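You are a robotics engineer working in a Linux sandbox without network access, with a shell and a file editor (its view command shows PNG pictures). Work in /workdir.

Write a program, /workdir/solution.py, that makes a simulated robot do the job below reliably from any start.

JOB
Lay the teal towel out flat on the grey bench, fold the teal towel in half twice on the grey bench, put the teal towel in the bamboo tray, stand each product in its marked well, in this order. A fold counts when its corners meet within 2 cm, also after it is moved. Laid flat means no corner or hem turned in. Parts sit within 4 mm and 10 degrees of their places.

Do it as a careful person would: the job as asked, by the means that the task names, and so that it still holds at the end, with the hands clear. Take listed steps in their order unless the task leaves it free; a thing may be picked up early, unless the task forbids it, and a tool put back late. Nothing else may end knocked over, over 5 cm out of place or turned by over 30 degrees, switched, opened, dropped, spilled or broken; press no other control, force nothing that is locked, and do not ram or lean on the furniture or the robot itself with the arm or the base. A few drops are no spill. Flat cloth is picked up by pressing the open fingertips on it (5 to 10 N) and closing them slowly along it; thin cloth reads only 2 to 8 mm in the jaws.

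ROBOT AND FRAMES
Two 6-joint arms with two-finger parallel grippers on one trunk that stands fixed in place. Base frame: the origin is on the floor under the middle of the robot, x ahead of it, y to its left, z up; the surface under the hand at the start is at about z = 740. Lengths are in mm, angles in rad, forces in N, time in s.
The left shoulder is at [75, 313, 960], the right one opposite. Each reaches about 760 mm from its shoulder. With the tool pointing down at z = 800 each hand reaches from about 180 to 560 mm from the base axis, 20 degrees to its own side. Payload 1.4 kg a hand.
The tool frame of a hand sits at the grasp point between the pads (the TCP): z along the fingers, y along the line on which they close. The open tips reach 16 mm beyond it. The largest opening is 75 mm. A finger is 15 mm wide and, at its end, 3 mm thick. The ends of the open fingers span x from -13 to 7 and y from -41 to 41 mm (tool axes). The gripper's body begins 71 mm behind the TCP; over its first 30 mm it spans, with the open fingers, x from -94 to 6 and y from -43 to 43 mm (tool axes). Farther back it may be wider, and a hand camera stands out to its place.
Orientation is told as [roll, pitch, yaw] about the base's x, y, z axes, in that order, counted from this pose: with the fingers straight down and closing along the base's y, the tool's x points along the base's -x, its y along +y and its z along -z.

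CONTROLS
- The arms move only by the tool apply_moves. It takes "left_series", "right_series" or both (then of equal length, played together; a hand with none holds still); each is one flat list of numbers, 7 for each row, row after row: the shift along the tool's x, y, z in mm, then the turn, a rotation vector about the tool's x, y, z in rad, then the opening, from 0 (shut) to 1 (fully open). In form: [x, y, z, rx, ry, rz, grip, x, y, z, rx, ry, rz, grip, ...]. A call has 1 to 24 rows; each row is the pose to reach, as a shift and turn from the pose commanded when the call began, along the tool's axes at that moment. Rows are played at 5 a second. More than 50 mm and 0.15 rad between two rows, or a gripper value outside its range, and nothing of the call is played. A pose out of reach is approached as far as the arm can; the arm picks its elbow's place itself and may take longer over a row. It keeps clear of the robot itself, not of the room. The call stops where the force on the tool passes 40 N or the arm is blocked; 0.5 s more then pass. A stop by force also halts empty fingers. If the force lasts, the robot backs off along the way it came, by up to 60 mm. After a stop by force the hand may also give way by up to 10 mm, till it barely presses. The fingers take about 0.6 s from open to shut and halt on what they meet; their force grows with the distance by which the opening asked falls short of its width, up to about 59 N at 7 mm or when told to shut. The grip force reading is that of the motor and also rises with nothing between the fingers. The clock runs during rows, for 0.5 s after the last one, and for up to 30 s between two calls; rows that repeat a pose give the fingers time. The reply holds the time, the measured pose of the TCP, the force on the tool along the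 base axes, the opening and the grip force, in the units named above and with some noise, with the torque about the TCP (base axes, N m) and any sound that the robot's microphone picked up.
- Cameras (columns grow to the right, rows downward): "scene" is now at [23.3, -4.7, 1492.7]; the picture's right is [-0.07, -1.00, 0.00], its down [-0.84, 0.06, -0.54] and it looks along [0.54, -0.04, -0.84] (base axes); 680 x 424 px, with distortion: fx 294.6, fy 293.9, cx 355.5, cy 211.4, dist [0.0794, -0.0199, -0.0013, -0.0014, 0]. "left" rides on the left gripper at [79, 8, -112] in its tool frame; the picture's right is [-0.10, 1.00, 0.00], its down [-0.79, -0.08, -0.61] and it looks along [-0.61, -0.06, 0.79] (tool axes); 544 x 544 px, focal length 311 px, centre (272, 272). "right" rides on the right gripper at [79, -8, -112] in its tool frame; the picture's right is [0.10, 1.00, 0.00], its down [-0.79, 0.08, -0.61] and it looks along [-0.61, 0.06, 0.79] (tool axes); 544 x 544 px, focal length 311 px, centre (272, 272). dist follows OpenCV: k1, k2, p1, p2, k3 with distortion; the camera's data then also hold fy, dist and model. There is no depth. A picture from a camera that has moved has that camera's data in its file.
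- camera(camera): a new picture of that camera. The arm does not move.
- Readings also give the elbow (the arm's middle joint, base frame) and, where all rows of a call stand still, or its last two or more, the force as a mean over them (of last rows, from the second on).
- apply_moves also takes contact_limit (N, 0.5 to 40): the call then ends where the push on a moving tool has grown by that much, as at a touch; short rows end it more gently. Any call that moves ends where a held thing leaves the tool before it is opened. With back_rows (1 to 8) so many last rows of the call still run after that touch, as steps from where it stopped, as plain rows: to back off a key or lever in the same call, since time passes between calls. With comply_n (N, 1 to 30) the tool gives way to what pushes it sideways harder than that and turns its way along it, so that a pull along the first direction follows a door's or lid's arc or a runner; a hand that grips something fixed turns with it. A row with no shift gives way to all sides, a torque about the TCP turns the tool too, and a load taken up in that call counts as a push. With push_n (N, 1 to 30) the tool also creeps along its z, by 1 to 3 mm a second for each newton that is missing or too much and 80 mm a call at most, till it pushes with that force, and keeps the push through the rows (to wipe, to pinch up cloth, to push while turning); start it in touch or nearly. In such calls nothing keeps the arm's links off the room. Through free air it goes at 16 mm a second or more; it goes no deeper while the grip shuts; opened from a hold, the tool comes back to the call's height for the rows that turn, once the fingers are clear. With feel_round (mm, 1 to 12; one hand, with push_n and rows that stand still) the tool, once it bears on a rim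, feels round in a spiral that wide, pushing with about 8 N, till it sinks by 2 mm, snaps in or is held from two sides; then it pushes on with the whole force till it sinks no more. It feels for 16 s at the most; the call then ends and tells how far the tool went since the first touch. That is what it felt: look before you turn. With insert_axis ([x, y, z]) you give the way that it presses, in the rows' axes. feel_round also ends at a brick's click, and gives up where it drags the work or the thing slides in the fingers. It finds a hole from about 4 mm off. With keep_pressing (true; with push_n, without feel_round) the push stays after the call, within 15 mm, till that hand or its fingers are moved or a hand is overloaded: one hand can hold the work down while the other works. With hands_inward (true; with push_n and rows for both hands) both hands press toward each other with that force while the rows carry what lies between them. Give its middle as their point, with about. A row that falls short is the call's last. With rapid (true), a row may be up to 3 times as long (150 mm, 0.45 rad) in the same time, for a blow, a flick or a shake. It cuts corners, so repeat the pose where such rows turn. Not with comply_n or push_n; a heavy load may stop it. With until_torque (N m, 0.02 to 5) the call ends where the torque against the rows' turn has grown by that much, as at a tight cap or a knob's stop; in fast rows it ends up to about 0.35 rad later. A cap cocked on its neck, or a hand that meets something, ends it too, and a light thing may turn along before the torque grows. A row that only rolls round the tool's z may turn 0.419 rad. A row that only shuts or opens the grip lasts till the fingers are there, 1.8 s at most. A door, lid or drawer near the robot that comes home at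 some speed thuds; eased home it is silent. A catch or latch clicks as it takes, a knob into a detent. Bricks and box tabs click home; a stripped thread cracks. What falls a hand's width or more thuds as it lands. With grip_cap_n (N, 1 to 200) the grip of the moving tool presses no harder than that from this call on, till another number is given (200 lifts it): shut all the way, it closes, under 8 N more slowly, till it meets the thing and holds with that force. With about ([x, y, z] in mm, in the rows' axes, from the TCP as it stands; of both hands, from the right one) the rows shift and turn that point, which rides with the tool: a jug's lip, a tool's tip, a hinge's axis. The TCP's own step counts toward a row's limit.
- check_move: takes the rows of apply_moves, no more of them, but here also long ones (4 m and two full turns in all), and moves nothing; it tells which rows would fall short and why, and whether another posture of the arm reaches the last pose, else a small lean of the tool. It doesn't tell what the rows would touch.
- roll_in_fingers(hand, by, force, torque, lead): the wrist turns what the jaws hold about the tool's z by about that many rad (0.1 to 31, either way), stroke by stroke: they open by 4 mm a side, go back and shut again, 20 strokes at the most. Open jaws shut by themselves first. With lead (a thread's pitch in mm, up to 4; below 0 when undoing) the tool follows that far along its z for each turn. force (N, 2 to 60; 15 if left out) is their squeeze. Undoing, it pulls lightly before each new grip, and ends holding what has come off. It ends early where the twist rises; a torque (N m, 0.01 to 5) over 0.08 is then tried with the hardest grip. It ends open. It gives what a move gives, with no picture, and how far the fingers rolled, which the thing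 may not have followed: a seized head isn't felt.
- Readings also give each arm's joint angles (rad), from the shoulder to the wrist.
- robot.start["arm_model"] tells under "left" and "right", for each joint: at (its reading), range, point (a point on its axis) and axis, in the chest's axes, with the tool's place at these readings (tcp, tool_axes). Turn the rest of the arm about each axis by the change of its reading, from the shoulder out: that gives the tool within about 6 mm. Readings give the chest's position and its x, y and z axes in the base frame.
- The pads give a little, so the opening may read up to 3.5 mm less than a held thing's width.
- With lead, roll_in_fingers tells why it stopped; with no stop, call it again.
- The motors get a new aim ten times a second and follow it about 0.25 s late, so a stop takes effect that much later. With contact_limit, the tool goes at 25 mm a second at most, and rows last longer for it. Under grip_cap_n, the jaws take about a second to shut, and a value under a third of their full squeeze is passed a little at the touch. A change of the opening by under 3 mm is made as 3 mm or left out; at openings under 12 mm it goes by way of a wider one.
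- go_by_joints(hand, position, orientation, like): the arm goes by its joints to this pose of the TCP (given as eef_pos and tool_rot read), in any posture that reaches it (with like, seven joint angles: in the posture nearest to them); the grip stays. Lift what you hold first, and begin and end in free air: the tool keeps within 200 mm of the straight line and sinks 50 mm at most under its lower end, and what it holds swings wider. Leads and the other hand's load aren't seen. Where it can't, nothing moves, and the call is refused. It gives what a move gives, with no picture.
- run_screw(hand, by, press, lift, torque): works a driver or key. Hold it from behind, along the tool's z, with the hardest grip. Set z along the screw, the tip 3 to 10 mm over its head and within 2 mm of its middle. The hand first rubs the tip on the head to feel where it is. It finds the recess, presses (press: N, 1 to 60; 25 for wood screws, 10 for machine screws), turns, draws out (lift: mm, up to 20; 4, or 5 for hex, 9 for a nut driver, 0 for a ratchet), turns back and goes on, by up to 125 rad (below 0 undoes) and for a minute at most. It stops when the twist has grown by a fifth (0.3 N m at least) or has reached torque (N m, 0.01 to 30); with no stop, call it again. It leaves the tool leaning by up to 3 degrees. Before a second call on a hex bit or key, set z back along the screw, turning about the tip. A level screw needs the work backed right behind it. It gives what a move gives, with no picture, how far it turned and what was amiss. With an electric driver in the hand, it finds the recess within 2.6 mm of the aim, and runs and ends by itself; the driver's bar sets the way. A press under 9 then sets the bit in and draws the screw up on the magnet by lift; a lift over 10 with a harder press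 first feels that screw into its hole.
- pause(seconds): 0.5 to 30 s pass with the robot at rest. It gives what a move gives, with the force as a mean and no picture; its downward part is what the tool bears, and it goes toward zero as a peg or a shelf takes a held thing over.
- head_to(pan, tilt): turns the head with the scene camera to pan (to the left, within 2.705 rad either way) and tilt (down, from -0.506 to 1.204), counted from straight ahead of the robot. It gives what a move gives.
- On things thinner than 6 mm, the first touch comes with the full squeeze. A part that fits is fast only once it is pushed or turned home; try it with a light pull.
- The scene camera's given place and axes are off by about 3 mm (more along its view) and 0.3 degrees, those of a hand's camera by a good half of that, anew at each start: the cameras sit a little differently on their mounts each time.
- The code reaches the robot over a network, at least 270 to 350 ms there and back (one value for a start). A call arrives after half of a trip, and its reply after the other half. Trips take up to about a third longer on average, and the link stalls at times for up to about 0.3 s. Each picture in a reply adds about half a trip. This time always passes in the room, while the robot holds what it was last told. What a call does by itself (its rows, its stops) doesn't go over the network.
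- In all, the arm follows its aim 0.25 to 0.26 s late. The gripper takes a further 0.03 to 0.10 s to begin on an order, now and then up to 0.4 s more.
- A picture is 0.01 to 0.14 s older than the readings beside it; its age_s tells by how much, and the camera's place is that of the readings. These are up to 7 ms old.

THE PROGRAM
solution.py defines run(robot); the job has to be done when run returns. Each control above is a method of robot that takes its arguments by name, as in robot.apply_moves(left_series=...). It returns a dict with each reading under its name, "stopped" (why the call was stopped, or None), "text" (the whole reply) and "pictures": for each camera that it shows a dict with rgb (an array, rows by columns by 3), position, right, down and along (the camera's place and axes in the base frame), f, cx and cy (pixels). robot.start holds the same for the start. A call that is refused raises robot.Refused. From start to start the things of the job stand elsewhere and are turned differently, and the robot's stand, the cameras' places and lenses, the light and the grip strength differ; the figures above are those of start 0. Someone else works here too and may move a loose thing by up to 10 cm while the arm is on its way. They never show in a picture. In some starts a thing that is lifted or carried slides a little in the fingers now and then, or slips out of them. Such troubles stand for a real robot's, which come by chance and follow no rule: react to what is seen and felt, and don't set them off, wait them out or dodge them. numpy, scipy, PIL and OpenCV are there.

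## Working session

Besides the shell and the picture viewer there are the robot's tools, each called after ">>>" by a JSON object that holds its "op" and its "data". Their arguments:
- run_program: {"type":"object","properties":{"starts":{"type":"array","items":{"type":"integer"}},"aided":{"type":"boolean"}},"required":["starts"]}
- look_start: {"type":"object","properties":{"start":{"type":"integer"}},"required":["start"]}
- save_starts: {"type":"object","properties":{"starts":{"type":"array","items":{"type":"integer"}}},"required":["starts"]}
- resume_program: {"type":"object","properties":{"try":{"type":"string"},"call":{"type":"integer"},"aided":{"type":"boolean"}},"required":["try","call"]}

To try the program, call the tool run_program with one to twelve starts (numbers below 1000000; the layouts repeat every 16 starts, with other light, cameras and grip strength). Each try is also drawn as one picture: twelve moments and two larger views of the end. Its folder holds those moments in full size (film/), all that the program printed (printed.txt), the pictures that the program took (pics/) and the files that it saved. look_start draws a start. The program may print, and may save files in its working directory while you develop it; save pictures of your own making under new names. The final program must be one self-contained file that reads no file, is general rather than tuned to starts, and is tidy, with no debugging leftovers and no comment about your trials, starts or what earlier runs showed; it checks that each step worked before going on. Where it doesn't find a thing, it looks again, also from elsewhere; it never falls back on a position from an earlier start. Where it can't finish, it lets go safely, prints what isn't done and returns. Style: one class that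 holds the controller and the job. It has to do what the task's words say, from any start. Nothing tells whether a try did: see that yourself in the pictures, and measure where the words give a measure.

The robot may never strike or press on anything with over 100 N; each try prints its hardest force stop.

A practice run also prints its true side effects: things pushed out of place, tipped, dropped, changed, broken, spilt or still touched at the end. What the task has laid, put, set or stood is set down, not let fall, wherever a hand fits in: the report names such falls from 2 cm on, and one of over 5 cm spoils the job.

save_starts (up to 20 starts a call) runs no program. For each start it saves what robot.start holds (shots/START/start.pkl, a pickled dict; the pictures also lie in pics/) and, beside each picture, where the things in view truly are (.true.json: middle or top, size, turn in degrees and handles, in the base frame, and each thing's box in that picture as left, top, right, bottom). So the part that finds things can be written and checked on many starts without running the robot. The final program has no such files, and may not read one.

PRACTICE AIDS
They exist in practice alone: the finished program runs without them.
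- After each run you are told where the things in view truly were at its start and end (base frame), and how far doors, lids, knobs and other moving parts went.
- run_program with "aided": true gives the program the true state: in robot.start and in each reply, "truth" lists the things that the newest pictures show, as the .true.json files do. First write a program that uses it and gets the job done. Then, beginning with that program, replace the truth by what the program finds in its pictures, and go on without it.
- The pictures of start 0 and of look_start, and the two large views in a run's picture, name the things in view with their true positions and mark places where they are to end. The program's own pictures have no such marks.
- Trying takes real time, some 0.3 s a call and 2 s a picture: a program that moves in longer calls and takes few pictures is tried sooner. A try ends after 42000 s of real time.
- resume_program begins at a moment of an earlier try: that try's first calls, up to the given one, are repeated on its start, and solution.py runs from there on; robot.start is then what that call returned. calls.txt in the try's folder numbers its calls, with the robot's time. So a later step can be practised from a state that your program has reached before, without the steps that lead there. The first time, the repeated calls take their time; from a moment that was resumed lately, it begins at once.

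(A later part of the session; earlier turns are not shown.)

```bash
cd /workdir && cat src/h_job.py; cat dev/hooks.py; cat dev/x32.py dev/x28.py; cat dev/final.py
```

```text
    # -------------------------------------------------------------- the job

    def folded(self, view, layers):
        """The towel's corners, if its outline is that of a towel that lies in so many layers; else None."""
        quad, sides, area = self.towel_quad(view, layers)
        self.robot.tw(layers, quad, sides, area)
        wanted, slack = ((152, 152, 305, 305), 50) if layers == 2 else ((153,) * 4, 42)
        return quad if 0.88 < area * layers < 1.16 and abs(np.sort(sides) - wanted).max() < slack else None

    def corner_gap(self, quad, index, layers, floor=BENCH):
        """Look straight down on a corner of the folded towel, and tell how far apart its layers' corners lie."""
        quad = quad * (1, 1, 0) + (floor + 5 + 3 * layers) * UP
        out = bearing(quad[index] - arm_base("right"))
        poses = [self.viewpoint("right", quad[index], 180, yaw - out, -10) for yaw in (0, -45, 90, 45, -90)]
        self.travel({"right": max(poses, key=lambda pose: min(self.room("right", *pose), 6))}, opening=OPEN)
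        spread = self.corner_spread(self.look("right"), quad, index)
        # A flap that overhangs hides the lowest corner, but it makes the stack longer.
        hidden = 2 * np.linalg.norm(quad[index] - quad[index - 1]) - spread - (TOWEL - 23) if layers == 4 else 0
        self.robot.gap(index, quad[0, 2], spread * (1 - 0.04 * layers), hidden)
        return max(spread * (1 - 0.04 * layers), hidden)  # the layers' thickness makes them look farther apart

    def fold_twice(self, quad, limit):
        """Fold the flat towel, turn the strip so that it points ahead, and fold it again, while all goes well."""
        self.fold(quad, 1)
        view = self.overlook()
        strip, wooden = self.folded(view, 2), self.wooden(view)
        if strip is None:
            return
        if self.corner_gap(strip, 3, 2) > limit + 10 or self.corner_gap(strip, 0, 2) > limit + 2:
            return self.unfold(strip, 2)
        goal = np.array([354, self.lane - 55, strip[0, 2]])
        pivot = max((goal + (5, y, 0) for y in range(68, 35, -4)),  # where the strip has room to turn
                    key=lambda point: np.linalg.norm(wooden - point, axis=1).min(initial=188))
        for tries in range(5):
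            ahead = strip[1] + strip[2] - strip[0] - strip[3]
            crosswise = np.linalg.norm(ahead) < 1.5 * TOWEL
            angle = -bearing(ahead) - 90 * crosswise
            if abs(angle) > 8 + 3 * tries or np.linalg.norm(strip.mean(0) - goal) > 20 + 3 * tries:
                self.slide(strip.mean(0) + UP, goal, angle, pivot if crosswise else None)
            else:
                self.fold(strip, 2)
            strip = self.folded(self.overlook(), 2)
            if strip is None:
                return

    def tidy(self, limit):
        """Stroke the twice folded towel if its loose corners need it, and open it again if they don't meet then.
        Tells whether they do."""
        for enough in (15, np.inf):
            stack = self.folded(self.overlook(), 4)
            if stack is None:
                return False
            gap = self.corner_gap(stack, 3, 4)
            if not enough < gap < 45:
                break
            self.stroke_stack(stack)
        if gap > limit:
            self.unfold(stack, 4)
        return gap <= limit

    def stow(self, limit):
        """Turn the stack's second crease to the tray, and put the stack in. Gives how far apart its corners lie
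        there, infinitely far if it didn't get there. If that is over the limit, the towel is spread out again."""
        loose = 135  # the bearing of the loose corners from the stack's middle
        slides = 0
        for _ in range(7):
            stack = self.folded(self.survey(["tray"]), 4)
            if stack is None:
                break
            stack = np.roll(stack, 2 - (stack @ heading(loose)).argmax(), 0)
            middle, (x, y, yaw) = at_height(stack.mean(0), BENCH + 17), self.things["tray"]
            if abs(relative(self.things["tray"], stack)[:, :2]).max() < 122:
                gap = self.corner_gap(stack, 2, 4, TRAY_FLOOR)
                if gap > limit:
                    self.spread((at_height(stack[2], TRAY_FLOOR + 20), bearing(stack[0] - stack[2]), 10), stacked=True)
                return gap
            if abs(middle[1] - self.lane) > 130:
                break
            beside = x - (self.lane - y) * np.tan(np.radians(squared(yaw)))
            goal = np.array([np.clip(beside, 330, 430), self.lane, middle[2]])
            loose = 45 + 0.7 * squared(yaw)
            angle = wrapped(loose - 45 - bearing(stack[1] + stack[2] - stack[0] - stack[3]))
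            if abs(angle) > 10 + 3 * slides or np.linalg.norm(middle - goal) > 25 + 6 * slides:
                slides += 1
                self.slide(middle, goal, angle)
            else:
                self.put_in_tray(stack)
        return np.inf

    def do_towel(self):
        """Lay the towel flat, fold it twice and put it in the tray; where that goes wrong, open it and begin anew.
        Tells whether its corners meet."""
        for attempt in range(ATTEMPTS):
            limit = NEAT if attempt < ATTEMPTS - 2 and self.reading["clock"] < PATIENCE else 2 * NEAT
            self.lane = self.find_lane(self.survey(["tray"]))
            self.fold_twice(self.lay_flat(), limit)
            gap = self.stow(limit) if self.tidy(limit) else np.inf
            if gap <= limit:
                return gap <= NEAT
            self.robot.again()
        raise Unfinished("the towel isn't folded and in the tray")

    def stop_safely(self):
        """Set down what the hands hold, and take them away."""
        if self.taken_at is not None:
            self.set_down(self.taken_at)
        self.lay_down([{hand: (at_height(self.tips(hand), CLOTH + 10), self.aim(hand)[1])
                        for hand in HANDS if self.holds(hand)}])

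    def run(self):
        left_to_do = ["fold the towel and put it in the tray", "stand the products in their wells"]
        try:
            self.calibrate()
            neat = self.do_towel()
            left_to_do[:1] = [] if neat else ["make the towel's corners meet within 2 cm"]
            self.stand_products()
            left_to_do.pop()
            self.park()
        except (Unfinished, self.robot.Refused) as trouble:
            print("Stopped:", trouble)
            with suppress(self.robot.Refused):
                self.stop_safely()
        print("Not done: " + "; ".join(left_to_do) if left_to_do else "Done.")
ORD={}
def fmt(x): return str(np.round(x).astype(int).tolist()).replace(' ','')
def towel_hooks(j,s,limit):
    def corners(): return np.array(s.truth['teal towel']['own_corners'])
    def tw(layers,q,L,a): s.p('TW',layers,q.round().tolist(),L.round(),round(a,3),corners().tolist()); ORD['q']=q; s.mark('tw%d'%s.n)
    def gap(i,h,g,hid=0):
        c=corners(); s.p('PEEK',{11:'f1',17:'f2',22:'tray'}[round(h-BENCH)],'right',s.n,g)
        if h==BENCH+11:
            if i==3:
                r=np.argsort(c[:,1]); R=sorted(r[:2],key=lambda i:c[i,2]); Lf=sorted(r[2:],key=lambda i:c[i,2]); ORD['o']=[R[0],R[1],Lf[1],Lf[0]]
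                A,B,C,D=c[ORD['o']]; u=unit(at_height(A+B-C-D,0)); F=np.array([u,np.cross(u,UP)]).T
                print('f1',fmt([(B-A)@F,(C-D)@F*[-1,1]]),end='')
            print(' m%.0f'%g,end='' if i==3 else '|')
        else:
            A,B,C,D=c[ORD.get('o',[0,1,2,3])]; q=ORD['q']; q=np.roll(q,3-np.linalg.norm(q-c.mean(0),axis=1).argmin(),0); yaw=bearing(q[1]+q[2]-q[0]-q[3]); F=np.array([-heading(yaw),heading(yaw+90)]).T
            x=fmt(np.array([B-A,C-A,D-A])@F); d=np.linalg.norm(c[:,None,:2]-c[:,:2],axis=-1).max()
            print('TRAY'+fmt(relative(j.things['tray']*[1,1,0]+[0,0,squared(j.things['tray'][2])],q.mean(0))[:2]) if h==BENCH+22 else '',x,'%.0f m%.0f h%.0f'%(d,g,hid),end='|')
    def again():
        print('AGAIN',int(j.reading['clock']),end=' '); s.mark('again%d'%s.n)
    def held(c):
        h='left' if j.holds('left') or j.pose('left')[0][2]<880 else 'right'
        s.p('HOLD',h,s.n,round(c[2]),j.gap(h)); ORD['new']=h
        print('%s%d/%.0f'%(h[0].upper(),c[2],j.gap(h)),end='')
    def hung(c):
        T=corners(); d=np.linalg.norm(T-j.tips('right'),axis=1); k=d.argmin(); s.p('HANG',s.n,d.round(),c)
        if ORD.pop('new',0)=='right': print('n%d'%(d<60).sum(),end='')
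        if c is None: print('.',end='')
        else:
            e=np.linalg.norm(T[:,:2]-c[0][:2],axis=1); print('+' if e.min()<18 and (e.argmin()-k)%2 else '-',end='')
    def top(h,o): print('%s%d:%.0f'%(h[0],o,j.gap(h)),end=' ')
    s.__dict__.update(top=top,tw=tw,gap=gap,again=again,held=held,hung=hung)
    p=s.p
    def guard(*a):
        p(*a)
        if a[0]=='DRAPE': print('D%d:%.0f,%.0f'%(a[1],j.gap('left'),j.gap('right'))+'s'*int(sum(a[3])>0),end='')
        if a[0]=='FOLDGAP': print('g%.0f,%.0f'%(j.gap('left'),j.gap('right')),end='')
        if a[0]=='BRUSH': print('b%d'%a[1],end='')
        if a[0]=='FLAT':
            print(' %d'%(100*a[1]),end=' ')
            if j.reading['clock']>limit: raise RuntimeError('long')
    s.p=guard
def main(j,s):
    towel_hooks(j,s,700)
    j.calibrate(); s.mark('cal')
    print(j.do_towel(),int(j.reading['clock']),end=' '); s.mark('stowed')
def tru(s,name):
    t=next(t for k,t in s.truth.items() if 'small '+name in k); c=s.truth['facial caddy']
    return np.array(t['centre'])-placed([*c['centre'][:2],c['yaw']],(*WELLS[name][:2],CADDY_TOP+SHAPES[name][1]/2)),t['tilt']
def hooks(j,s):
    def note(name,off=None,axis=None,held=None,share=None,slack=None):
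        t,tilt=tru(s,name)
        if off is None: s.p('PLUNGE',t,tilt); s.__dict__['tries']=s.__dict__.get('tries',0)+1; return
        mid=off+SHAPES[name][1]/2*(axis-UP)
        s.p('NOTE',name,'foot',off,'true',t,'ERR',mid-t,'tilt',round(np.degrees(np.arccos(min(1,axis[2]))),1),tilt,'held',held[:3],round(share,2),slack[:3],np.degrees(slack[3:]),j.things['caddy'])
    def found(name,pose,scores):
        t=next(t for k,t in s.truth.items() if 'small '+name in k)
        s.p('FOUND',name,pose[:3]-t['centre'],round(np.degrees(np.arccos(pose[5]))),t['tilt'],scores.round(2).tolist())
    def done(name,tilt,ok):
        t,a=tru(s,name); good=abs(t[2]+14)<2 and a<5
        print(name[:2],s.__dict__.pop('tries',0),*([] if ok and good else [ok,t.round(),a]),end='|'); s.mark('done '+name)
        if j.reading['clock']>ORD['t']+700: raise RuntimeError('long')
    s.__dict__.update(note=note,found=found,done=done)
def main(j,s):
    global SHOW_TOWEL
    towel_hooks(j,s,620); hooks(j,s)
    j.calibrate(); s.mark('cal')
    try: print(j.do_towel(),int(j.reading['clock']),end=' ')
    except RuntimeError: print('LONG',end=' ')
    s.mark('stowed'); SHOW_TOWEL=False; ORD['t']=j.reading['clock']
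    j.stand_products(); j.park(); print('END',int(j.reading['clock']))
"final.py [OUT] -> the program without the debugging calls"
import glob,re,sys
src=''.join(open(f).read() for f in sorted(glob.glob('/workdir/src/*.py')))
src=''.join(l for l in src.splitlines(True) if not re.search(r'self\.robot\.(p|note|found|done|tw|gap|again|held|hung|top)\(',l))
src=src.rstrip('\n')+'\n\n\ndef run(robot):\n    Job(robot).run()\n'
compile(src,'s','exec'); open(sys.argv[1] if len(sys.argv)>1 else '/workdir/solution.py','w').write(src)
print(len(src.splitlines()),'lines; long:',[i+1 for i,l in enumerate(src.splitlines()) if len(l)>120])
```

```bash
cd /workdir && cat src/d_wares.py src/f_wares.py src/g_place.py; cat dev/build.py; ls dev; ls runs | tail -30
```

```text
    # -------------------------------------------------------------- seeing the products
    # A product's pose is six numbers: its middle, and its axis from foot to cap.

    def likeness(self, view, name, blur):
        """A map of the view's edges (by their doubled angle) and of how much it has the colour of a product's cap."""
        if "edges" not in view:
            smooth = cv2.GaussianBlur(np.log(view["rgb"] + 0.1).astype("f4"), (0, 0), 0.8)
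            smooth += smooth - smooth.mean(2, keepdims=True)  # steps in colour count double
            gx, gy = (cv2.Sobel(smooth, -1, i, 1 - i) / 8 for i in (1, 0))
            tensor = np.dstack([(gx * gx - gy * gy).sum(2), (2 * gx * gy).sum(2)])
            tensor /= (np.linalg.norm(tensor, axis=2, keepdims=True) + 0.02 ** 2) ** 0.8
            view["edges"] = tensor * cv2.erode(view["clear"], None)[..., None]
        off = np.linalg.norm(chroma(view["rgb"]) - chroma(SHAPES[name][3]), axis=2)
        colour = view["clear"] * (view["rgb"].max(2) > 0.3) / (1 + (off / 0.2) ** 4)
        return cv2.GaussianBlur(np.dstack([view["edges"], colour]).astype("f4"), (0, 0), blur)

    def product_scores(self, view, likeness, name, poses):
        """How well a view bears out each of these poses of a product: both its sides, its ends and its cap's colour."""
        points, directions, faces, inside = product_model(name)
        middles, axes = poses[:, :3], unit(poses[:, 3:])
        towards = unit(view["eye"] - middles)
        across = unit(np.cross(towards, axes))
        frames = np.stack([across, np.cross(axes, across), axes], 1)
        pixels, ahead, within = (project(view, middles[:, None] + own @ frames)
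                                 for own in (points, points + 0.5 * directions, inside))
        dx, dy = np.moveaxis(ahead - pixels, -1, 0)
        length = np.hypot(dx, dy) + 1e-6
        edges = sample(likeness, pixels)
        strength = (edges[..., 0] * (dy * dy - dx * dx) - edges[..., 1] * 2 * dx * dy) / length ** 2
        weights = length * (faces * (towards * axes).sum(1, keepdims=True) >= 0)
        whole, *parts = ((strength * weights)[:, i].sum(1) / weights[:, i].sum(1) for i in np.s_[:, :7, 7:14, 14:])
        return (0.5 * whole + 0.8 * np.min(parts, 0)) * (0.1 + sample(likeness, within)[..., 2].mean(1))

    def surface(self, points):
        """The height of the caddy or the bench under these points."""
        own = relative(self.things["caddy"], points)
        return np.where((abs(own[:, :2]) < (100, 65)).all(1), CADDY_TOP, BENCH)

    def product_prior(self, name, poses):
        """How much a fit counts at these poses of a product: it is mostly upright and never sunk in wood, and the
        caddy's many edges can pass for it."""
        rise = unit(poses[:, 3:])[:, 2]
        in_well = (rise > 0.995) & (np.linalg.norm(poses[:, :3] - self.seat(name)[:3], axis=1) < 6)
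        by_caddy = (abs(relative(self.things["caddy"], poses[:, :3])[:, :2]) < (122, 87)).all(1)
        loose = (underside(name, poses) > self.surface(poses[:, :3]) - 8) * (1 + 0.3 * (rise > 0.85) - 0.35 * by_caddy)
        return np.where(in_well, 1.5 + (name in self.stood), loose)

    def fit_product(self, views, name, poses, spreads):
        """From these first guesses, the product's pose that fits the views best, and its score in each view. The
        spreads are the sizes of the changes to try, round by round."""
        chance = np.random.default_rng(0)
        for spread in spreads:
            maps = [self.likeness(view, name, max(0.5, spread * (0.3 if view["camera"] == "scene" else 0.9)))
                    for view in views]
            for _ in range(3):
                scores = np.hstack([[self.product_scores(view, likeness, name, poses[i:i + 2000])
                                     for view, likeness in zip(views, maps)] for i in range(0, len(poses), 2000)])
                order = np.argsort(-scores.sum(0) * self.product_prior(name, poses))
                best, score = poses[order[0]], scores[:, order[0]]
                cells = np.round(poses[order[:3000], :3] / (2 * spread))
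                poses = poses[order[np.sort(np.unique(cells, axis=0, return_index=True)[1])[:int(6 + 10 * spread)]]]
                changes = chance.normal(0, spread, (len(poses) * 60, 6)) * np.repeat([1, 0.04], 3)
                changes[::3, 3:] = 0
                poses = np.r_[poses, np.tile(poses, (60, 1)) + changes * chance.uniform(0.2, 1, (len(changes), 1))]
        return np.r_[best[:3], unit(best[3:])], score

    def find_product(self, views, name):
        """Search the bench for a product that stands or lies; gives its pose and its score in each view."""
        radius, height = SHAPES[name][:2]
        spots = ground(240, 800, -200, 600, 0, 5).reshape(-1, 3)
        spots[:, 2] = self.surface(spots)
        guesses = np.array([np.c_[spots + middle * UP, np.tile(axis, (len(spots), 1))] for middle, axis in
                            [(6 + height / 2, UP)] + [(3 + radius, heading(angle)) for angle in range(0, 360, 20)]])
        caps = guesses[..., :3] + (height / 2 - 4) * guesses[..., 3:]
        cue = 0
        for view in views:
            cues = sample(self.likeness(view, name, 4), np.array([project(view, row) for row in caps]))
            cue += cues[..., 2] * np.linalg.norm(cues[..., :2], axis=-1) ** 0.5
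        order = np.argsort(-cue)
        guesses = np.concatenate([own[order[i, :800 if i else 6000]] for i, own in enumerate(guesses)])
        known = [self.seat(name), self.products.get(name, guesses[0])]
        return self.fit_product(views, name, np.r_[known, guesses], (4, 2.5, 1.2))

    def refine_product(self, view, name, guess, freedom):
        """Fit a product's outline to a view; the rows of freedom are the likely changes of the guessed pose.
        Gives the pose and how well its sides, its foot and its cap match."""
        amounts = np.zeros(len(freedom))
        for span in (6, 4, 3, 2, 2):
            pose = guess + amounts @ freedom
            points, normals, parts = product_outline(name, pose, view["eye"])
            spots = project(view, points)
            push = np.stack([project(view, points + 0.01 * d) - spots for d in np.eye(3)], 1) / 0.01
            across = unit((normals[..., None] * push).sum(1))
            pixels, strength, visible = self.trace(view, spots, across, span)
            colours = sample(view["rgb"], np.array([pixels - 3 * across, pixels + 3 * across]))
            inside, outside = np.linalg.norm(chroma(colours) - chroma(SHAPES[name][3]), axis=2)
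            strength *= (parts != 1) | (inside < outside + 0.12)  # the foot has the cap's colour
            error, push = ((spots - pixels) * across).sum(1), (push * across[:, None]).sum(2)
            jacobian = np.c_[push, push * ((points - pose[:3]) @ pose[3:])[:, None]] @ freedom.T
            weight = (strength > 0) * (1 + (error / (0.5 * span)) ** 2) ** -2 / (0.6 * span) ** 2
            amounts -= np.linalg.solve(np.eye(len(freedom)) + jacobian.T @ (jacobian * weight[:, None]),
                                       amounts + jacobian.T @ (weight * error))
        pose = guess + amounts @ freedom
        matches = np.bincount(parts, np.tanh(4 * strength) / (1 + error ** 2), 3)
        shares = (matches + 1) / (np.bincount(parts, visible, 3) + 3)
        return np.r_[pose[:3], unit(pose[3:])], (shares + 0.05).prod() ** (1 / 3) - 0.05

    def see_product(self, view, name, guess, freedom, reach, cost):
        """The best outline fit from first guesses within reach of this one: across it, along it and in depth.
        Each mm that a fit lies off the guess costs it so much of its score."""
        ray = unit(guess[:3] - view["eye"])
        across = unit(np.cross(guess[3:], ray))
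        axes = np.c_[[across, np.cross(ray, across), ray], np.zeros((3, 3))]
        fits = [self.refine_product(view, name, guess + shift @ axes, freedom)
                for shift in product(*(range(-size, size + 1, 4) for size in reach))]
        return max(((pose, score - cost * np.linalg.norm(pose - guess)) for pose, score in fits), key=lambda f: f[1])

    def hide_products(self, view, before=None):
        """Leave out the parts of a view that the products cover: all of them, or those that stand before one."""
        rim = np.array([heading(angle) for angle in range(0, 360, 30)])
        distances = {name: np.linalg.norm((pose[:3] - view["eye"])[:2]) for name, pose in self.products.items()}
        for name, pose in self.products.items():
            radius, height = SHAPES[name][:2]
            points = np.r_[(radius + 2) * rim - height / 2 * UP, (radius + 2) * rim + (height / 2 + 2) * UP]
            points = pose[:3] + points @ swing(UP, pose[3:]).T
            ahead = ((points - view["eye"]) @ view["axes"][:, 2]).min() > 10
            if ahead and distances[name] < distances.get(before, np.inf):
                cv2.fillConvexPoly(view["clear"], cv2.convexHull(project(view, points).astype("i4")), 0)

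    def see_caddy(self, view):
        """Fit the caddy to a close view, in which the products hide a part of it. Tells whether it was found."""
        start, clear = self.things["caddy"], view["clear"].copy()
        self.hide_products(view)
        for shift in sorted(product(range(-12, 13, 6), repeat=2), key=np.linalg.norm):
            self.things["caddy"], view["slack"] = start + [*shift, 0], np.zeros(6)
            self.aim_camera(view)
            if self.fit([view], ["caddy"], (8, 8, 5, 3, 2), slack=3)[0] > 0.6:
                break
            self.things["caddy"] = start
        view["clear"] = clear
        return self.things["caddy"] is not start

    # -------------------------------------------------------------- planning for the products

    def seat(self, name):
        """The pose of a product that stands in its well."""
        return np.r_[placed(self.things["caddy"], (*WELLS[name][:2], WELL_FLOOR + SHAPES[name][1] / 2)), UP]

    def seated(self, name):
        off = self.products[name] - self.seat(name)
        return np.hypot(*off[:2]) < 7 and off[2] < 8 and np.linalg.norm(off[3:]) < 0.15

    def grasp(self, name, pose, spin, tilt):
        """The hand's pose on a product, tilted against the product's axis and spun about it. A product whose well
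        is hard to reach is held nearer to the fingertips."""
        radius, height = SHAPES[name][:2]
        towards = bearing(pose[3:] if pose[5] < 0.7 else pose[:3] - arm_base("left"))
        R = swing(UP, pose[3:]) @ facing(towards + spin, tilt)
        reach = np.linalg.norm((self.seat(name)[:3] - arm_base("left"))[:2])
        p = pose[:3] + (max(32, height - 30) - height / 2) * pose[3:] - np.clip((reach - 650) / 5, 0, 7) * R[:, 2]
        lowest = p[2] + (hand_balls(2 * radius + 18)[:12, :3] @ R[2]).min()
        return p + max(0, max(BENCH, underside(name, pose)) + 4 - lowest) * UP, R

    def clearances(self, name, pose, tilts, others):
        """For each tilt and spin of the hand on a product: how clear it is of each of the other (name, pose) and,
        last, of the furniture and of the arm's own limits. Beyond 15 mm the plainer grasp is the better one."""
        table = np.full((len(tilts), len(SPINS), len(others) + 2), -99.0)
        balls = hand_balls(2 * SHAPES[name][0] + 18)
        for (i, tilt), (k, spin) in product(enumerate(tilts), enumerate(SPINS)):
            p, R = self.grasp(name, pose, spin, tilt)
            if arm_joints("left", p, R)[3] < -8 or abs(R[2, 1]) > np.hypot(*pose[3:5]) * pose[5] + 0.05:
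                continue
            points = balls[:, :3] @ R.T + p
            outside = abs(relative(self.things["caddy"], points - BENCH * UP)) - (100, 65, CADDY_TOP - BENCH)
            distances = []
            for other, other_pose in others:
                along = (points - other_pose[:3]) @ other_pose[3:]
                across = np.linalg.norm(points - other_pose[:3] - along[:, None] * other_pose[3:], axis=1)
                distances.append(np.hypot((abs(along) - SHAPES[other][1] / 2).clip(0),
                                          (across - SHAPES[other][0]).clip(0)) + 99 * (other == name))
            distances.append(np.minimum(np.linalg.norm(outside.clip(0), axis=1), points[:, 2] - BENCH - 8)
                             + 15 * (np.arange(len(balls)) < 24))  # the fingers' ends have to get close
            clear = np.r_[(np.array(distances) - balls[:, 3]).min(1), min(15, 1.5 * self.room("left", p, R))]
            table[i, k] = clear - (1 - R[0, 0] ** 2) - abs(tilt) / 30
        return table

    def plan(self, names):
        """The next of these products to take, in the order that keeps the hand clearest to the end: that clearance,
        the product, and the grasp's spin and tilt."""
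        others = [(name, pose) for name in SHAPES for pose in (self.products[name], self.seat(name))]
        tables = {name: [self.clearances(name, pose, TILTS, others) for pose in (self.products[name], self.seat(name))]
                  for name in names}

        @cache
        def best(waiting):
            there = [(name in names and name not in waiting) == bool(i % 2) for i, (name, _) in enumerate(others)]
            options = []
            for name in waiting:
                pick, place = (overall(table[..., there + [True, True]]) for table in tables[name])
                clear = np.minimum(pick.max(1), place.max(1))
                rest = best(waiting - {name})[0] if len(waiting) > 1 else 0
                options.append((np.exp(-clear.max() / 4) + rest, clear.max(), name,
                                SPINS[pick[clear.argmax()].argmax()], TILTS[clear.argmax()]))
            return min(options)

        return best(frozenset(names))[1:]

    def destination(self, name, tilt, direct):
        """The pose in which a product held at this tilt is put down, the hand's orientation there, and whether that
        is directly in its well. If not, it is a free spot from which the product can be taken anew."""
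        def clear(pose, tilts):
            return overall(self.clearances(name, pose, tilts, list(self.products.items())))

        radius, height = SHAPES[name][:2]
        pose = self.seat(name)
        direct = direct and clear(pose, [tilt]).max() > TIGHT - 3
        if not direct:
            spot = max(((x, self.lane + y) for x in (380, 450) for y in (70, 10)), key=lambda spot: min(
                120, *(np.linalg.norm(other[:2] - spot) for other in self.products.values())))
            onward = clear(pose, TILTS).max(1)
            poses = [np.r_[spot, BENCH + radius, heading(angle)] for angle in range(0, 360, 30)]
            pose = max([np.r_[spot, BENCH + height / 2, UP]] + poses, key=lambda pose: min(
                clear(pose, [tilt]).max(), np.minimum(clear(pose, TILTS).max(1), onward).max()))
        return pose, self.grasp(name, pose, SPINS[clear(pose, [tilt]).argmax()], tilt)[1], direct

    # -------------------------------------------------------------- handling the products

    def view_from(self, target, index):
        """The left hand camera's picture of a target from one of three sides."""
        far = np.linalg.norm((target - arm_base("left"))[:2]) > 480
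        self.travel({"left": self.viewpoint("left", target, *(FAR_VIEWS if far else NEAR_VIEWS)[index])}, opening=OPEN)
        return self.look("left")

    def search(self, views, name):
        """Find a product, adding views of it till enough of them agree, or of other parts of the bench."""
        places = [(420, 420), (420, 130), (620, 420), (400, -80), (620, 0), (300, 300)]
        aimed = 0
        while True:
            pose, scores = self.find_product(views, name)
            agreeing = (scores[1:] > 0.12).sum()
            if agreeing >= 2 - (name in self.stood) + (pose[5] < 0.99) or aimed == 5 or not places:
                return pose, scores
            likely = agreeing or aimed < 1 + 2 * (name in self.stood)
            views.append(self.view_from(pose[:3] if likely else at_height(places.pop(0), CADDY_TOP), aimed % 3))
            aimed += bool(likely)

    def survey_products(self):
        """Find the caddy and the products, each product in two pictures of the left hand's camera if possible."""
        views = [self.survey(["caddy"])]
        loose = [self.products[name] if self.products else self.find_product(views, name)[0]
                 for name in SHAPES if name not in self.stood]
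        if loose:
            views += [self.view_from(np.median(loose, 0)[:3], i) for i in range(3)]
        for i in range(3):
            views.append(self.view_from(at_height(self.things["caddy"], CADDY_TOP), i))
            if self.products:
                self.see_caddy(views[-1])
        if not self.products:
            self.fit(views, FURNITURE, (14, 8, 5, 3, 2, 2), ["left"])
        for name in SHAPES:
            pose, scores = self.search(views, name)
            self.products[name] = righted(pose)
            self.stood.discard(name)
            if self.seated(name) and scores[1:].max() > 0.12:
                self.stood.add(name)
            self.robot.found(name, pose, scores)

    def lower(self, point, goal, tolerance):
        """Bring a point that rides with the left hand down to a goal. Friction holds the joints back alike whenever
        they arrive from above, so each correction is a new descent. Tells whether nothing was in the way."""
        for _ in range(5):
            p, R = self.pose("left")
            error = goal - p - R @ point
            if np.linalg.norm(error * [1, 1, 0.25]) < tolerance:
                break
            if np.linalg.norm(self.aim("left")[0] - p) > 18 or not self.move(
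                    {"left": [self.aim("left", error + 18 * UP), self.aim("left", error)]}, step=10):
                return False
        return True

    def sight(self, name, reach):
        """Correct the pose of the product that is about to be taken. Tells whether it is there and leans as thought."""
        view, guess = self.look("left"), self.products[name]
        self.hide_products(view, name)
        freedom = np.diag([5, 5, 1.5 + 3.5 * guess[5], 0.1, 0.1, 0.02])
        pose, score = self.see_product(view, name, guess, freedom[:3 if guess[5] == 1 else 6], (reach, reach, 4), 0.011)
        if score < 0.45 and reach > 4:  # it may lean more than it seemed to
            near = guess + np.random.default_rng(0).normal(size=(3000, 6)) @ freedom * 1.2
            other = self.refine_product(view, name, self.fit_product([view], name, near, (2.5, 1.2))[0], freedom)
            if other[1] > max(0.5, score + 0.15):
                pose, score = other
        self.robot.p('SIGHT', name, pose - guess, round(score, 2))
        if score > 0.27:
            self.products[name] = righted(pose)
        return score > 0.27 and np.linalg.norm(pose[3:] - guess[3:]) < 0.15

    def grips(self, name):
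        """Whether the fingers are shut on the product's body."""
        return self.holds("left") and abs(self.gap("left") + 1.2 - 2 * SHAPES[name][0]) < 3

    def pick(self, name, spin, tilt):
        """Take a product and lift it. Gives its pose in the tool's frame, or None if the hand stays empty."""
        radius, height = SHAPES[name][:2]
        p, R = self.grasp(name, self.products[name], spin, tilt)
        above = self.products[name][2] + max(radius, height / 2 * self.products[name][5]) - p[2] + 25
        if not self.travel({"left": (p + above * UP, R)}, opening=2 * radius + 18):
            return None
        if not self.sight(name, 12) or self.seated(name):
            return None
        p, R = self.grasp(name, self.products[name], spin, tilt)
        self.move({"left": [(p + (above - 4) * UP, R)]}, rest=0)
        for check in (True, False):
            if not self.lower(np.zeros(3), p, 1.8) or check and not self.sight(name, 4):
                return None
            p = self.grasp(name, self.products[name], spin, tilt)[0]
        self.play({"left": [(*self.aim("left"), 0)] * 4}, grip_cap_n=GRIP)
        held = in_tool(self.pose("left"), self.products[name]) * [1, 0, 1, 1, 0, 1]
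        self.taken_at = self.aim("left")
        if self.grips(name):
            self.shift(["left"], 60 * UP, step=12)
        if self.grips(name):
            return held
        self.set_down(self.taken_at)
        return None

    def set_down(self, pose):
        """Lower the left hand towards a pose till what it holds comes to rest, and let go."""
        if self.holds("left"):
            p, R = pose
            if np.linalg.norm((self.aim("left")[0] - p)[:2]) > 8:
                self.travel({"left": (p + 65 * UP, R)}, step=30)
            while p[2] - 10 < self.aim("left")[0][2] > self.pose("left")[0][2] - 9:
                if not self.shift(["left"], -6 * UP, step=3):
                    break
        self.set_opening(["left"], min(OPEN, self.gap("left") + 19))

    def see_held(self, view, name, held):
        """How a product lies in the fingers now, in the tool's frame; it may have slid or swung in them."""
        p, R = view["tool"]
        self.products[name] = in_base((p, R), held)
        self.hide_products(view, name)
        fits = [(self.products[name], 0.33)]
        for angle in (0, 0.12, -0.12, 0.25, -0.25):
            guess = in_base((p, turn(angle * R[:, 1]) @ R), held)
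            pivot = np.r_[np.cross(R[:, 1], guess[:3] - p), np.cross(R[:, 1], guess[3:])]
            freedom = np.r_[np.c_[R.T * [[4], [1.5], [4]], np.zeros((3, 3))], [pivot * (0.05 if angle else 0.015)],
                            [np.r_[0, 0, 0, R[:, 1] * 0.03]]]
            pose, score = self.see_product(view, name, guess, freedom, (0, 20, 8), 0.005)
            fits.append((pose, score - 0.8 * np.linalg.norm(pose[3:] @ R - held[3:])))
        self.products[name], score = max(fits, key=lambda fit: fit[1])
        self.robot.p('HELD', in_tool((p, R), self.products[name]) - held, round(score, 2))
        return in_tool((p, R), self.products[name])

    def approach(self, name, held, aside):
        """Bring the held product to just above its well, by the camera. Gives its pose in the tool's frame and the
        point that its foot is aimed at, or None for that if something has changed and it has to begin again."""
        for above in (20, 3):
            view = self.look("left")
            before, held = held, self.see_held(view, name, held)
            if not self.see_caddy(view):
                self.survey(["caddy"])
                return held, None
            if np.linalg.norm(held[3:] - before[3:]) > 0.06:
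                return held, None
            if above == 3 and np.linalg.norm(held - before) < 3:
                held = (held + before) / 2
            foot = held[:3] - SHAPES[name][1] / 2 * held[3:]
            (p, R), (seen_p, seen_R) = self.pose("left"), view["tool"]
            well = at_height(self.seat(name), CADDY_TOP)
            self.robot.note(name, seen_p + seen_R @ foot - well, seen_R @ held[3:], held, 0, view["slack"])
            well += p + R @ foot - seen_p - seen_R @ foot + placed((0, 0, bearing(-R[:, 0])), (*aside, 0))
            if not self.lower(foot, well + above * UP, 0.6 if above == 3 else 2.5):
                return held, None
        return held, well

    def place(self, name, held):
        """Stand the held product in its well, or else set it down elsewhere. Tells whether it is in the well."""
        for aside in NUDGES + (None,):
            pose, R, direct = self.destination(name, np.degrees(np.arctan2(-held[3], -held[5])), bool(aside))
            R = swing(R @ held[3:], pose[3:]) @ R
            if not direct:
                self.taken_at = pose[:3] - R @ held[:3], R
                break
            self.travel({"left": (pose[:3] - R @ held[:3] + 58 * UP, R)}, step=30)
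            if not self.grips(name):
                break
            held, well = self.approach(name, held, aside)
            if well is not None:
                self.robot.note(name)
                self.shift(["left"], -20 * UP, step=3)
                depth = well[2] - underside(name, in_base(self.pose("left"), held))
                self.robot.p('DEPTH', depth)
                if depth > 8 and self.grips(name):
                    self.set_opening(["left"], 2 * SHAPES[name][0] + 18)
                    self.products[name] = self.seat(name)
                    self.stood.add(name)
                    return True
        self.set_down(self.taken_at)
        self.products[name] = in_base(self.taken_at, held)
        return False

    def stand(self, waiting):
        """Take one of the waiting products to its well. Gives its name, and whether all is still as it was seen."""
        clear, name, spin, tilt = self.plan(waiting)
        if clear < TIGHT:
            table = overall(self.clearances(name, self.products[name], ANY_TILTS, list(self.products.items())))
            clear, tilt, spin = table.max(), ANY_TILTS[table.max(1).argmax()], SPINS[table.max(0).argmax()]
        self.robot.p('PLAN', name, clear, spin, tilt)
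        if clear < TIGHT - 10:
            return name, False
        axis = self.products[name][3:]
        held = self.pick(name, spin, tilt)
        known = np.linalg.norm(self.products[name][3:] - axis) > 0.15 if held is None else self.place(name, held)
        self.shift(["left"], 70 * UP, step=15)
        self.robot.done(name, tilt, known)
        return name, known

    def stand_products(self):
        """Stand every product in its well."""
        tries, known = dict.fromkeys(SHAPES, 0), False
        while True:
            if not known or len(self.stood) == len(SHAPES):
                self.survey_products()
            missing = [name for name in SHAPES if name not in self.stood]
            if not missing:
                return
            if min(tries[name] for name in missing) >= 8:
                raise Unfinished("not in its well: " + ", ".join(missing))
            name, known = self.stand([name for name in missing if tries[name] < min(map(tries.get, missing)) + 3])
            tries[name] += 1

"build.py EXPERIMENT [RUNPREFIX MARK] -> solution.py"
import sys,glob,pickle
src=''.join(open(f).read() for f in sorted(glob.glob('/workdir/src/*.py')))
if len(sys.argv)>1:
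    S=[]
    for pre,mark in zip(sys.argv[2::2],sys.argv[3::2]):
        for d in sorted(glob.glob(f'/workdir/runs/{pre}*')):
            try: st=pickle.load(open(d+'/states.pkl','rb')).get(mark)
            except Exception: continue
            if st:
                calls={int(l.split()[0]):l for l in open(d+'/calls.txt') if l[0].isdigit()}; n=st[0]
                while 'camera' in calls.get(n,''): n-=1
                S.append((n,st[1],d.split('/')[-1])); print(d.split('/')[-1],n,end='; ')
    src+=f'\nSTATES={S!r}\n'+open('/workdir/dev/dbg.py').read()+open('/workdir/dev/hooks.py').read()+open(f'/workdir/dev/{sys.argv[1]}.py').read()
compile(src,'s','exec'); open('/workdir/solution.py','w').write(src)
base.py
base2.py
build.py
cache_held.py
caddy.py
clear.py
dbg.py
e1.py
e2.py
e3.py
e4.py
e5.py
e6.py
e7.py
ends.py
f1tab.py
final.py
flog.sh
geo.py
grid.py
hands.py
held.py
heldeval.py
hooks.py
ins.py
kin.py
lay.py
mont.py
off.py
peeks.py
pfind.py
pplan.py
rolls.py
seq.py
showheld.py
showlook.py
showsight.py
sighteval.py
tabs.py
top.py
track.py
trackstat.py
v1.py
v2.py
v3.py
v4.py
v5.py
v6.py
wlog.py
x1.py
x10.py
x11.py
x12.py
x13.py
x14.py
x15.py
x16.py
x17.py
x18.py
x19.py
x2.py
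x20.py
x21.py
x22.py
x23.py
x24.py
x25.py
x26.py
x27.py
x28.py
x29.py
x3.py
x30.py
x31.py
x32.py
x4.py
x5.py
x6.py
x7.py
x8.py
x9.py
zoom.py
084_start203
084_start204
084_start205
084_start206
084_start207
084_start208
085_start198
085_start199
085_start200
085_start201
085_start202
085_start203
085_start204
085_start205
085_start206
085_start207
085_start208
085_start209
086_start210
086_start211
086_start212
086_start213
086_start214
086_start215
086_start216
086_start217
086_start218
086_start219
086_start220
086_start221
```

```bash
cd /workdir && cat tmp/pk.py tmp/pv.py tmp/pw.py; cat dev/dbg.py; cat tmp/mock.py; ls runs | cut -c1-3 | uniq | tr '\n' ' '; df -h . | tail -1
```

```text
"collect the peeks at stacks -> tmp/peeks.pkl"
exec(open('/workdir/tmp/fl.py').read().split("if __name")[0])
P=[]
for d in sorted(glob.glob('/workdir/runs/0[6-9]*/log.pkl')+glob.glob('/workdir/runs/1*/log.pkl')):
    run=d.split('/')[-2]
    if int(run[:3])<int(sys.argv[1]): continue
    info={}; o=None
    for l in open(d.replace('log.pkl','out.txt')):
        if l.startswith('TW'):
            c=np.array(eval(l[l.rindex('[['):])); q=np.array(eval(l[l.index('[['):l.index(']]')+2]))
            if l[3]=='2' and np.ptp(c[:,0])>250: r=np.argsort(c[:,0]); o=sorted(r[:2],key=lambda i:c[i,2])+sorted(r[2:],key=lambda i:-c[i,2])
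        if l.startswith('PEEK'): _,kind,_,n,*_=l.split(); info[int(n)]=kind,q,o
    for j,v in scenes(run.replace('start',''),'corner_gap',('right','left')):
        n=min((n for n in info if n>=v['n']),default=None)
        if n is None: continue
        kind,q,o=info[n]
        if kind=='f1' or o is None: continue
        v={k:x for k,x in v.items() if isinstance(k,str)}; v['rgb']=v['rgb'].astype('f2'); v['clear']=v['clear'].astype('u1'); v['c']=v['c'][o]
        q=np.roll(q,3-np.linalg.norm(q-v['c'][:3].mean(0),axis=1).argmin(),0); q[:,2]=757+5*(kind=='tray'); v.update(kind=kind,quad=q,things=j.things,key=(run,n)); P.append(v)
pickle.dump(P,open('/workdir/tmp/peeks.pkl','wb')); print(len(P))
exec(open('/workdir/tmp/fl.py').read().split("if __name")[0])
P=pickle.load(open('/workdir/tmp/peeks.pkl','rb')); ims=[]; j=Job.__new__(Job)
for v in P:
    if v['kind']!=sys.argv[1]: continue
    v=dict(v,rgb=v['rgb'].astype('f4')); q=v['quad']; F=unit(q[3]-q[[2,0]]); g=ground(-50,25,-50,25,0,0.25); im=(sample(v['rgb'],project(v,q[3]+g[...,:2]@F))[...,::-1]*250).clip(0,255).astype('u1').copy()
    c=v['c']; e=np.linalg.norm(c[:,None,:2]-c[:,:2],axis=-1).max()
    for k,p in enumerate((locate(v,project(v,c),q[0,2])-q[3])[:,:2]@np.linalg.inv(F[:,:2])): cv2.circle(im,tuple(((p+50)*4).astype(int)),2,[(0,0,255),(0,255,255),(255,0,0),(255,255,255)][k],-1)
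    cv2.putText(im,'%s:%d true %.0f m %.0f'%(v['run'],v['n'],e,j.corner_spread(v,q,3)),(2,12),0,0.45,(0,0,0),1,cv2.LINE_AA); ims.append(im)
sheet(ims[int(sys.argv[2]):int(sys.argv[3])],6)
exec(open('/workdir/tmp/fl.py').read().split("if __name")[0])
P=pickle.load(open('/workdir/tmp/peeks.pkl','rb')); ims=[]; j=Job.__new__(Job); k=0
for v in P:
    c=v['c']; e=np.linalg.norm(c[:,None,:2]-c[:,:2],axis=-1).max(); k+=1
    if e<40 and k%9: continue
    v=dict(v,rgb=v['rgb'].astype('f4')); q=v['quad']; F=unit(q[3]-q[[2,0]]); g=ground(-180,30,-180,30,0,0.75); im=(sample(v['rgb'],project(v,q[3]+g[...,:2]@F))[...,::-1]*250).clip(0,255).astype('u1').copy()
    for i,p in enumerate((locate(v,project(v,c),q[0,2])-q[3])[:,:2]@np.linalg.inv(F[:,:2])): cv2.circle(im,tuple(((p+180)/0.75).astype(int)),2,[(0,0,255),(0,255,255),(255,0,0),(255,255,255)][i],-1)
    cv2.putText(im,'%s:%d true %.0f'%(v['run'],v['n'],e),(2,12),0,0.45,(0,0,255),1,cv2.LINE_AA); ims.append(im)
sheet(ims,6)

import pickle, time, traceback
np.set_printoptions(suppress=True,linewidth=220,precision=1)
class Spy:
    def __init__(s,robot): s.r=robot; s.start=robot.start; s.Refused=robot.Refused; s.log=open('log.tmp','wb'); s.n=0; s.truth={}; s.job=None; s.out=open('out.txt','w'); s.states={}; s.t0=time.time()
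    def p(s,*a): print(*a,file=s.out,flush=True)
    def __getattr__(s,name):
        def f(**k):
            import sys
            fr=sys._getframe(1); where=[]
            while fr and len(where)<7: where.append(fr.f_code.co_name); fr=fr.f_back
            where=[w for w in where if w not in('play','move','f','run','main','<module>','<dictcomp>','<listcomp>')][:3]
            r=getattr(s.r,name)(**k); s.n+=1; j=s.job
            pickle.dump((name,k,r,j and pickle.dumps((j.errors,j.mounts,j.things,j.products)),where,s.n),s.log)
            for t in r.get('truth',[]): s.truth[t['name']]=t
            if name=='camera':
                t={t['name']:t for t in r.get('truth',[])}.get('teal towel')
                s.p(s.n,'cam',k['camera'],'/'.join(where),*([np.array(t['own_corners']).astype(int).tolist(),t['top_z'],t['lies_open']] if t and SHOW_TOWEL else []))
            if name=='apply_moves' and j:
                old=j.reading; j.reading=r
                x=[l for l in r['text'].split('\n') if l and not l.startswith(('left_','right_','clock','chest','head','left joints','right joints','stops so far'))]
                for h in HANDS:
                    if h+'_series' in k:
                        p,R=j.pose(h); q,Q=j.aim(h)
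                        s.p(s.n,r['clock'],'/'.join(where),h[0],'tips',j.tips(h),'err',p-q,np.degrees(rotvec(R@Q.T)),'F',r[h+'_contact_force'],'gap',r[h+'_finger_gap'])
                if x: s.p('     >>',x)
                j.reading=old
            return r
        return f
    def mark(s,tag):
        j=s.job; s.states[tag]=(s.n,pickle.dumps({k:v for k,v in j.__dict__.items() if k!='robot' and not callable(v)})); s.p('==== MARK',tag,s.n,j.reading.get('clock'),round(time.time()-s.t0))
    def save(s):
        s.log.close(); f=open('log.tmp','rb'); L=[]
        while f.peek(1): L.append(pickle.load(f))
        open('log.tmp','wb').close()
        pickle.dump((s.start,L),open('log.pkl','wb')); pickle.dump(s.states,open('states.pkl','wb'))
SHOW_TOWEL=True
def run(robot):
    spy=Spy(robot); global STATE; STATE=None
    if STATES and robot.start.get('clock',1)>0:
        def far(st):
            r=pickle.loads(st[1])['reading']
            if 'left_eef_pos' in robot.start: return sum(np.abs(np.array(r[k])-robot.start[k]).sum() for k in('left_eef_pos','right_eef_pos','clock'))
            return np.abs(np.array(next(iter(robot.start['pictures'].values()))['position'])-pickle.loads(st[1]).get('_eye',0)).sum()
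        STATE=min(STATES,key=far); spy.p('RESUME',STATE[2],far(STATE),list(robot.start)[:8])
    if STATE:
        j=Job.__new__(Job); j.__dict__.update(pickle.loads(STATE[1])); j.robot=spy; spy.n=STATE[0]
    else: j=Job(spy)
    spy.job=j
    try: main(j,spy)
    except Exception as e: print('EXC',repr(e)[:150]); spy.p(traceback.format_exc())
    spy.save()
exec(open('/workdir/tmp/fl.py').read().split("if __name")[0])
S=pickle.load(open('/workdir/tmp/states.pkl','rb')); st,_=pickle.load(open('/workdir/runs/085_start204/log.pkl','rb'))
class Mock:
    Refused=KeyError
    def __init__(s): s.start=st; s.log=[]
    def __getattr__(s,n): return lambda *a,**k: s.log.append((n,a))
    def apply_moves(s,**k):
        j=s.j; r=dict(j.reading,stopped=None,text=''); P={}
        for h in HANDS:
            if h+'_series' in k:
                rows=np.array(k[h+'_series']).reshape(-1,7); p0,R0=j.read_pose(h); prev=np.zeros(7)
                for w in rows:
                    assert np.linalg.norm(w[:3]-prev[:3])<=50 and np.linalg.norm(rotvec(turn(w[3:6]).T@turn(prev[3:6])))<=0.15 and 0<=w[6]<=1; prev=w
                P[h]=[(p0+R0@w[:3],R0@turn(w[3:6])) for w in rows]; p,R=P[h][-1]
                r[h+'_eef_pos']=p; r[h+'_tool_rot']=Rotation.from_matrix(R@TOOL_DOWN.T).as_euler('xyz'); r[h+'_finger_gap']=max(4.2,75*rows[-1,6])
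        f=sys._getframe(1); w=[]
        while f: w.append(f.f_code.co_name); f=f.f_back
        w=[x for x in w if x not in('play','move','carry')][0]
        for i in range(0,len(rows),2):
            s.room.append(min((j.room(h,*P[h][i]),w,h,P[h][i][0].round().tolist()) for h in P)); s.ap.append((j.apart({h:P[h][i] for h in P}),w))
        return r
def mock(v,things,lane):
    m=Mock(); j=m.j=Job(m); j.things,j.lane=things,lane; m.room=[]; m.ap=[]; j.park(); m.room=[]; m.ap=[]
    v=dict(v,rgb=v['rgb'].astype('f4'),clear=v['clear'].astype('f4')); j.look=lambda c:v
    return m,j,v
if __name__=='__main__':
  for x in S:
    if 'spread' in x[0]['where']: continue
    m,j,v=mock(*x); q,L,a=j.towel_quad(v)
    if not 0.4<a<0.93: continue
    H=j.free_hems(v); ok=[]
    if not H or abs(unit(H[0][1]-H[0][0])[1])>0.95: continue
    for h in H:
        ok.append(j.redrape(*h))
        if ok[-1]: break
    d=[a for n,a in m.log if a[0]=='DRAPE']
    print(v['run'],v['n'],round(a,2),ok,*([round(d[0][1]),list(d[0][2].values()),np.round(d[0][3]),d[0][4],'room %.0f'%min(m.room)[0],*min(m.room)[1:],'apart %.0f'%min(m.ap)[0],min(m.ap)[1]] if d else []))
  for i in range(4): j.stroke_corner(q,np.int64(i))
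003 004 005 006 007 008 009 010 011 012 013 014 015 016 017 018 019 020 021 022 023 024 025 026 027 028 029 030 031 032 033 034 035 036 037 038 039 040 041 042 043 044 045 046 047 048 049 050 051 052 053 054 055 056 057 058 059 060 061 062 063 064 065 066 067 068 069 070 071 072 073 074 075 076 077 078 079 080 081 082 083 084 085 086 /dev/vda        252G  8.1G   74G  10% /
```

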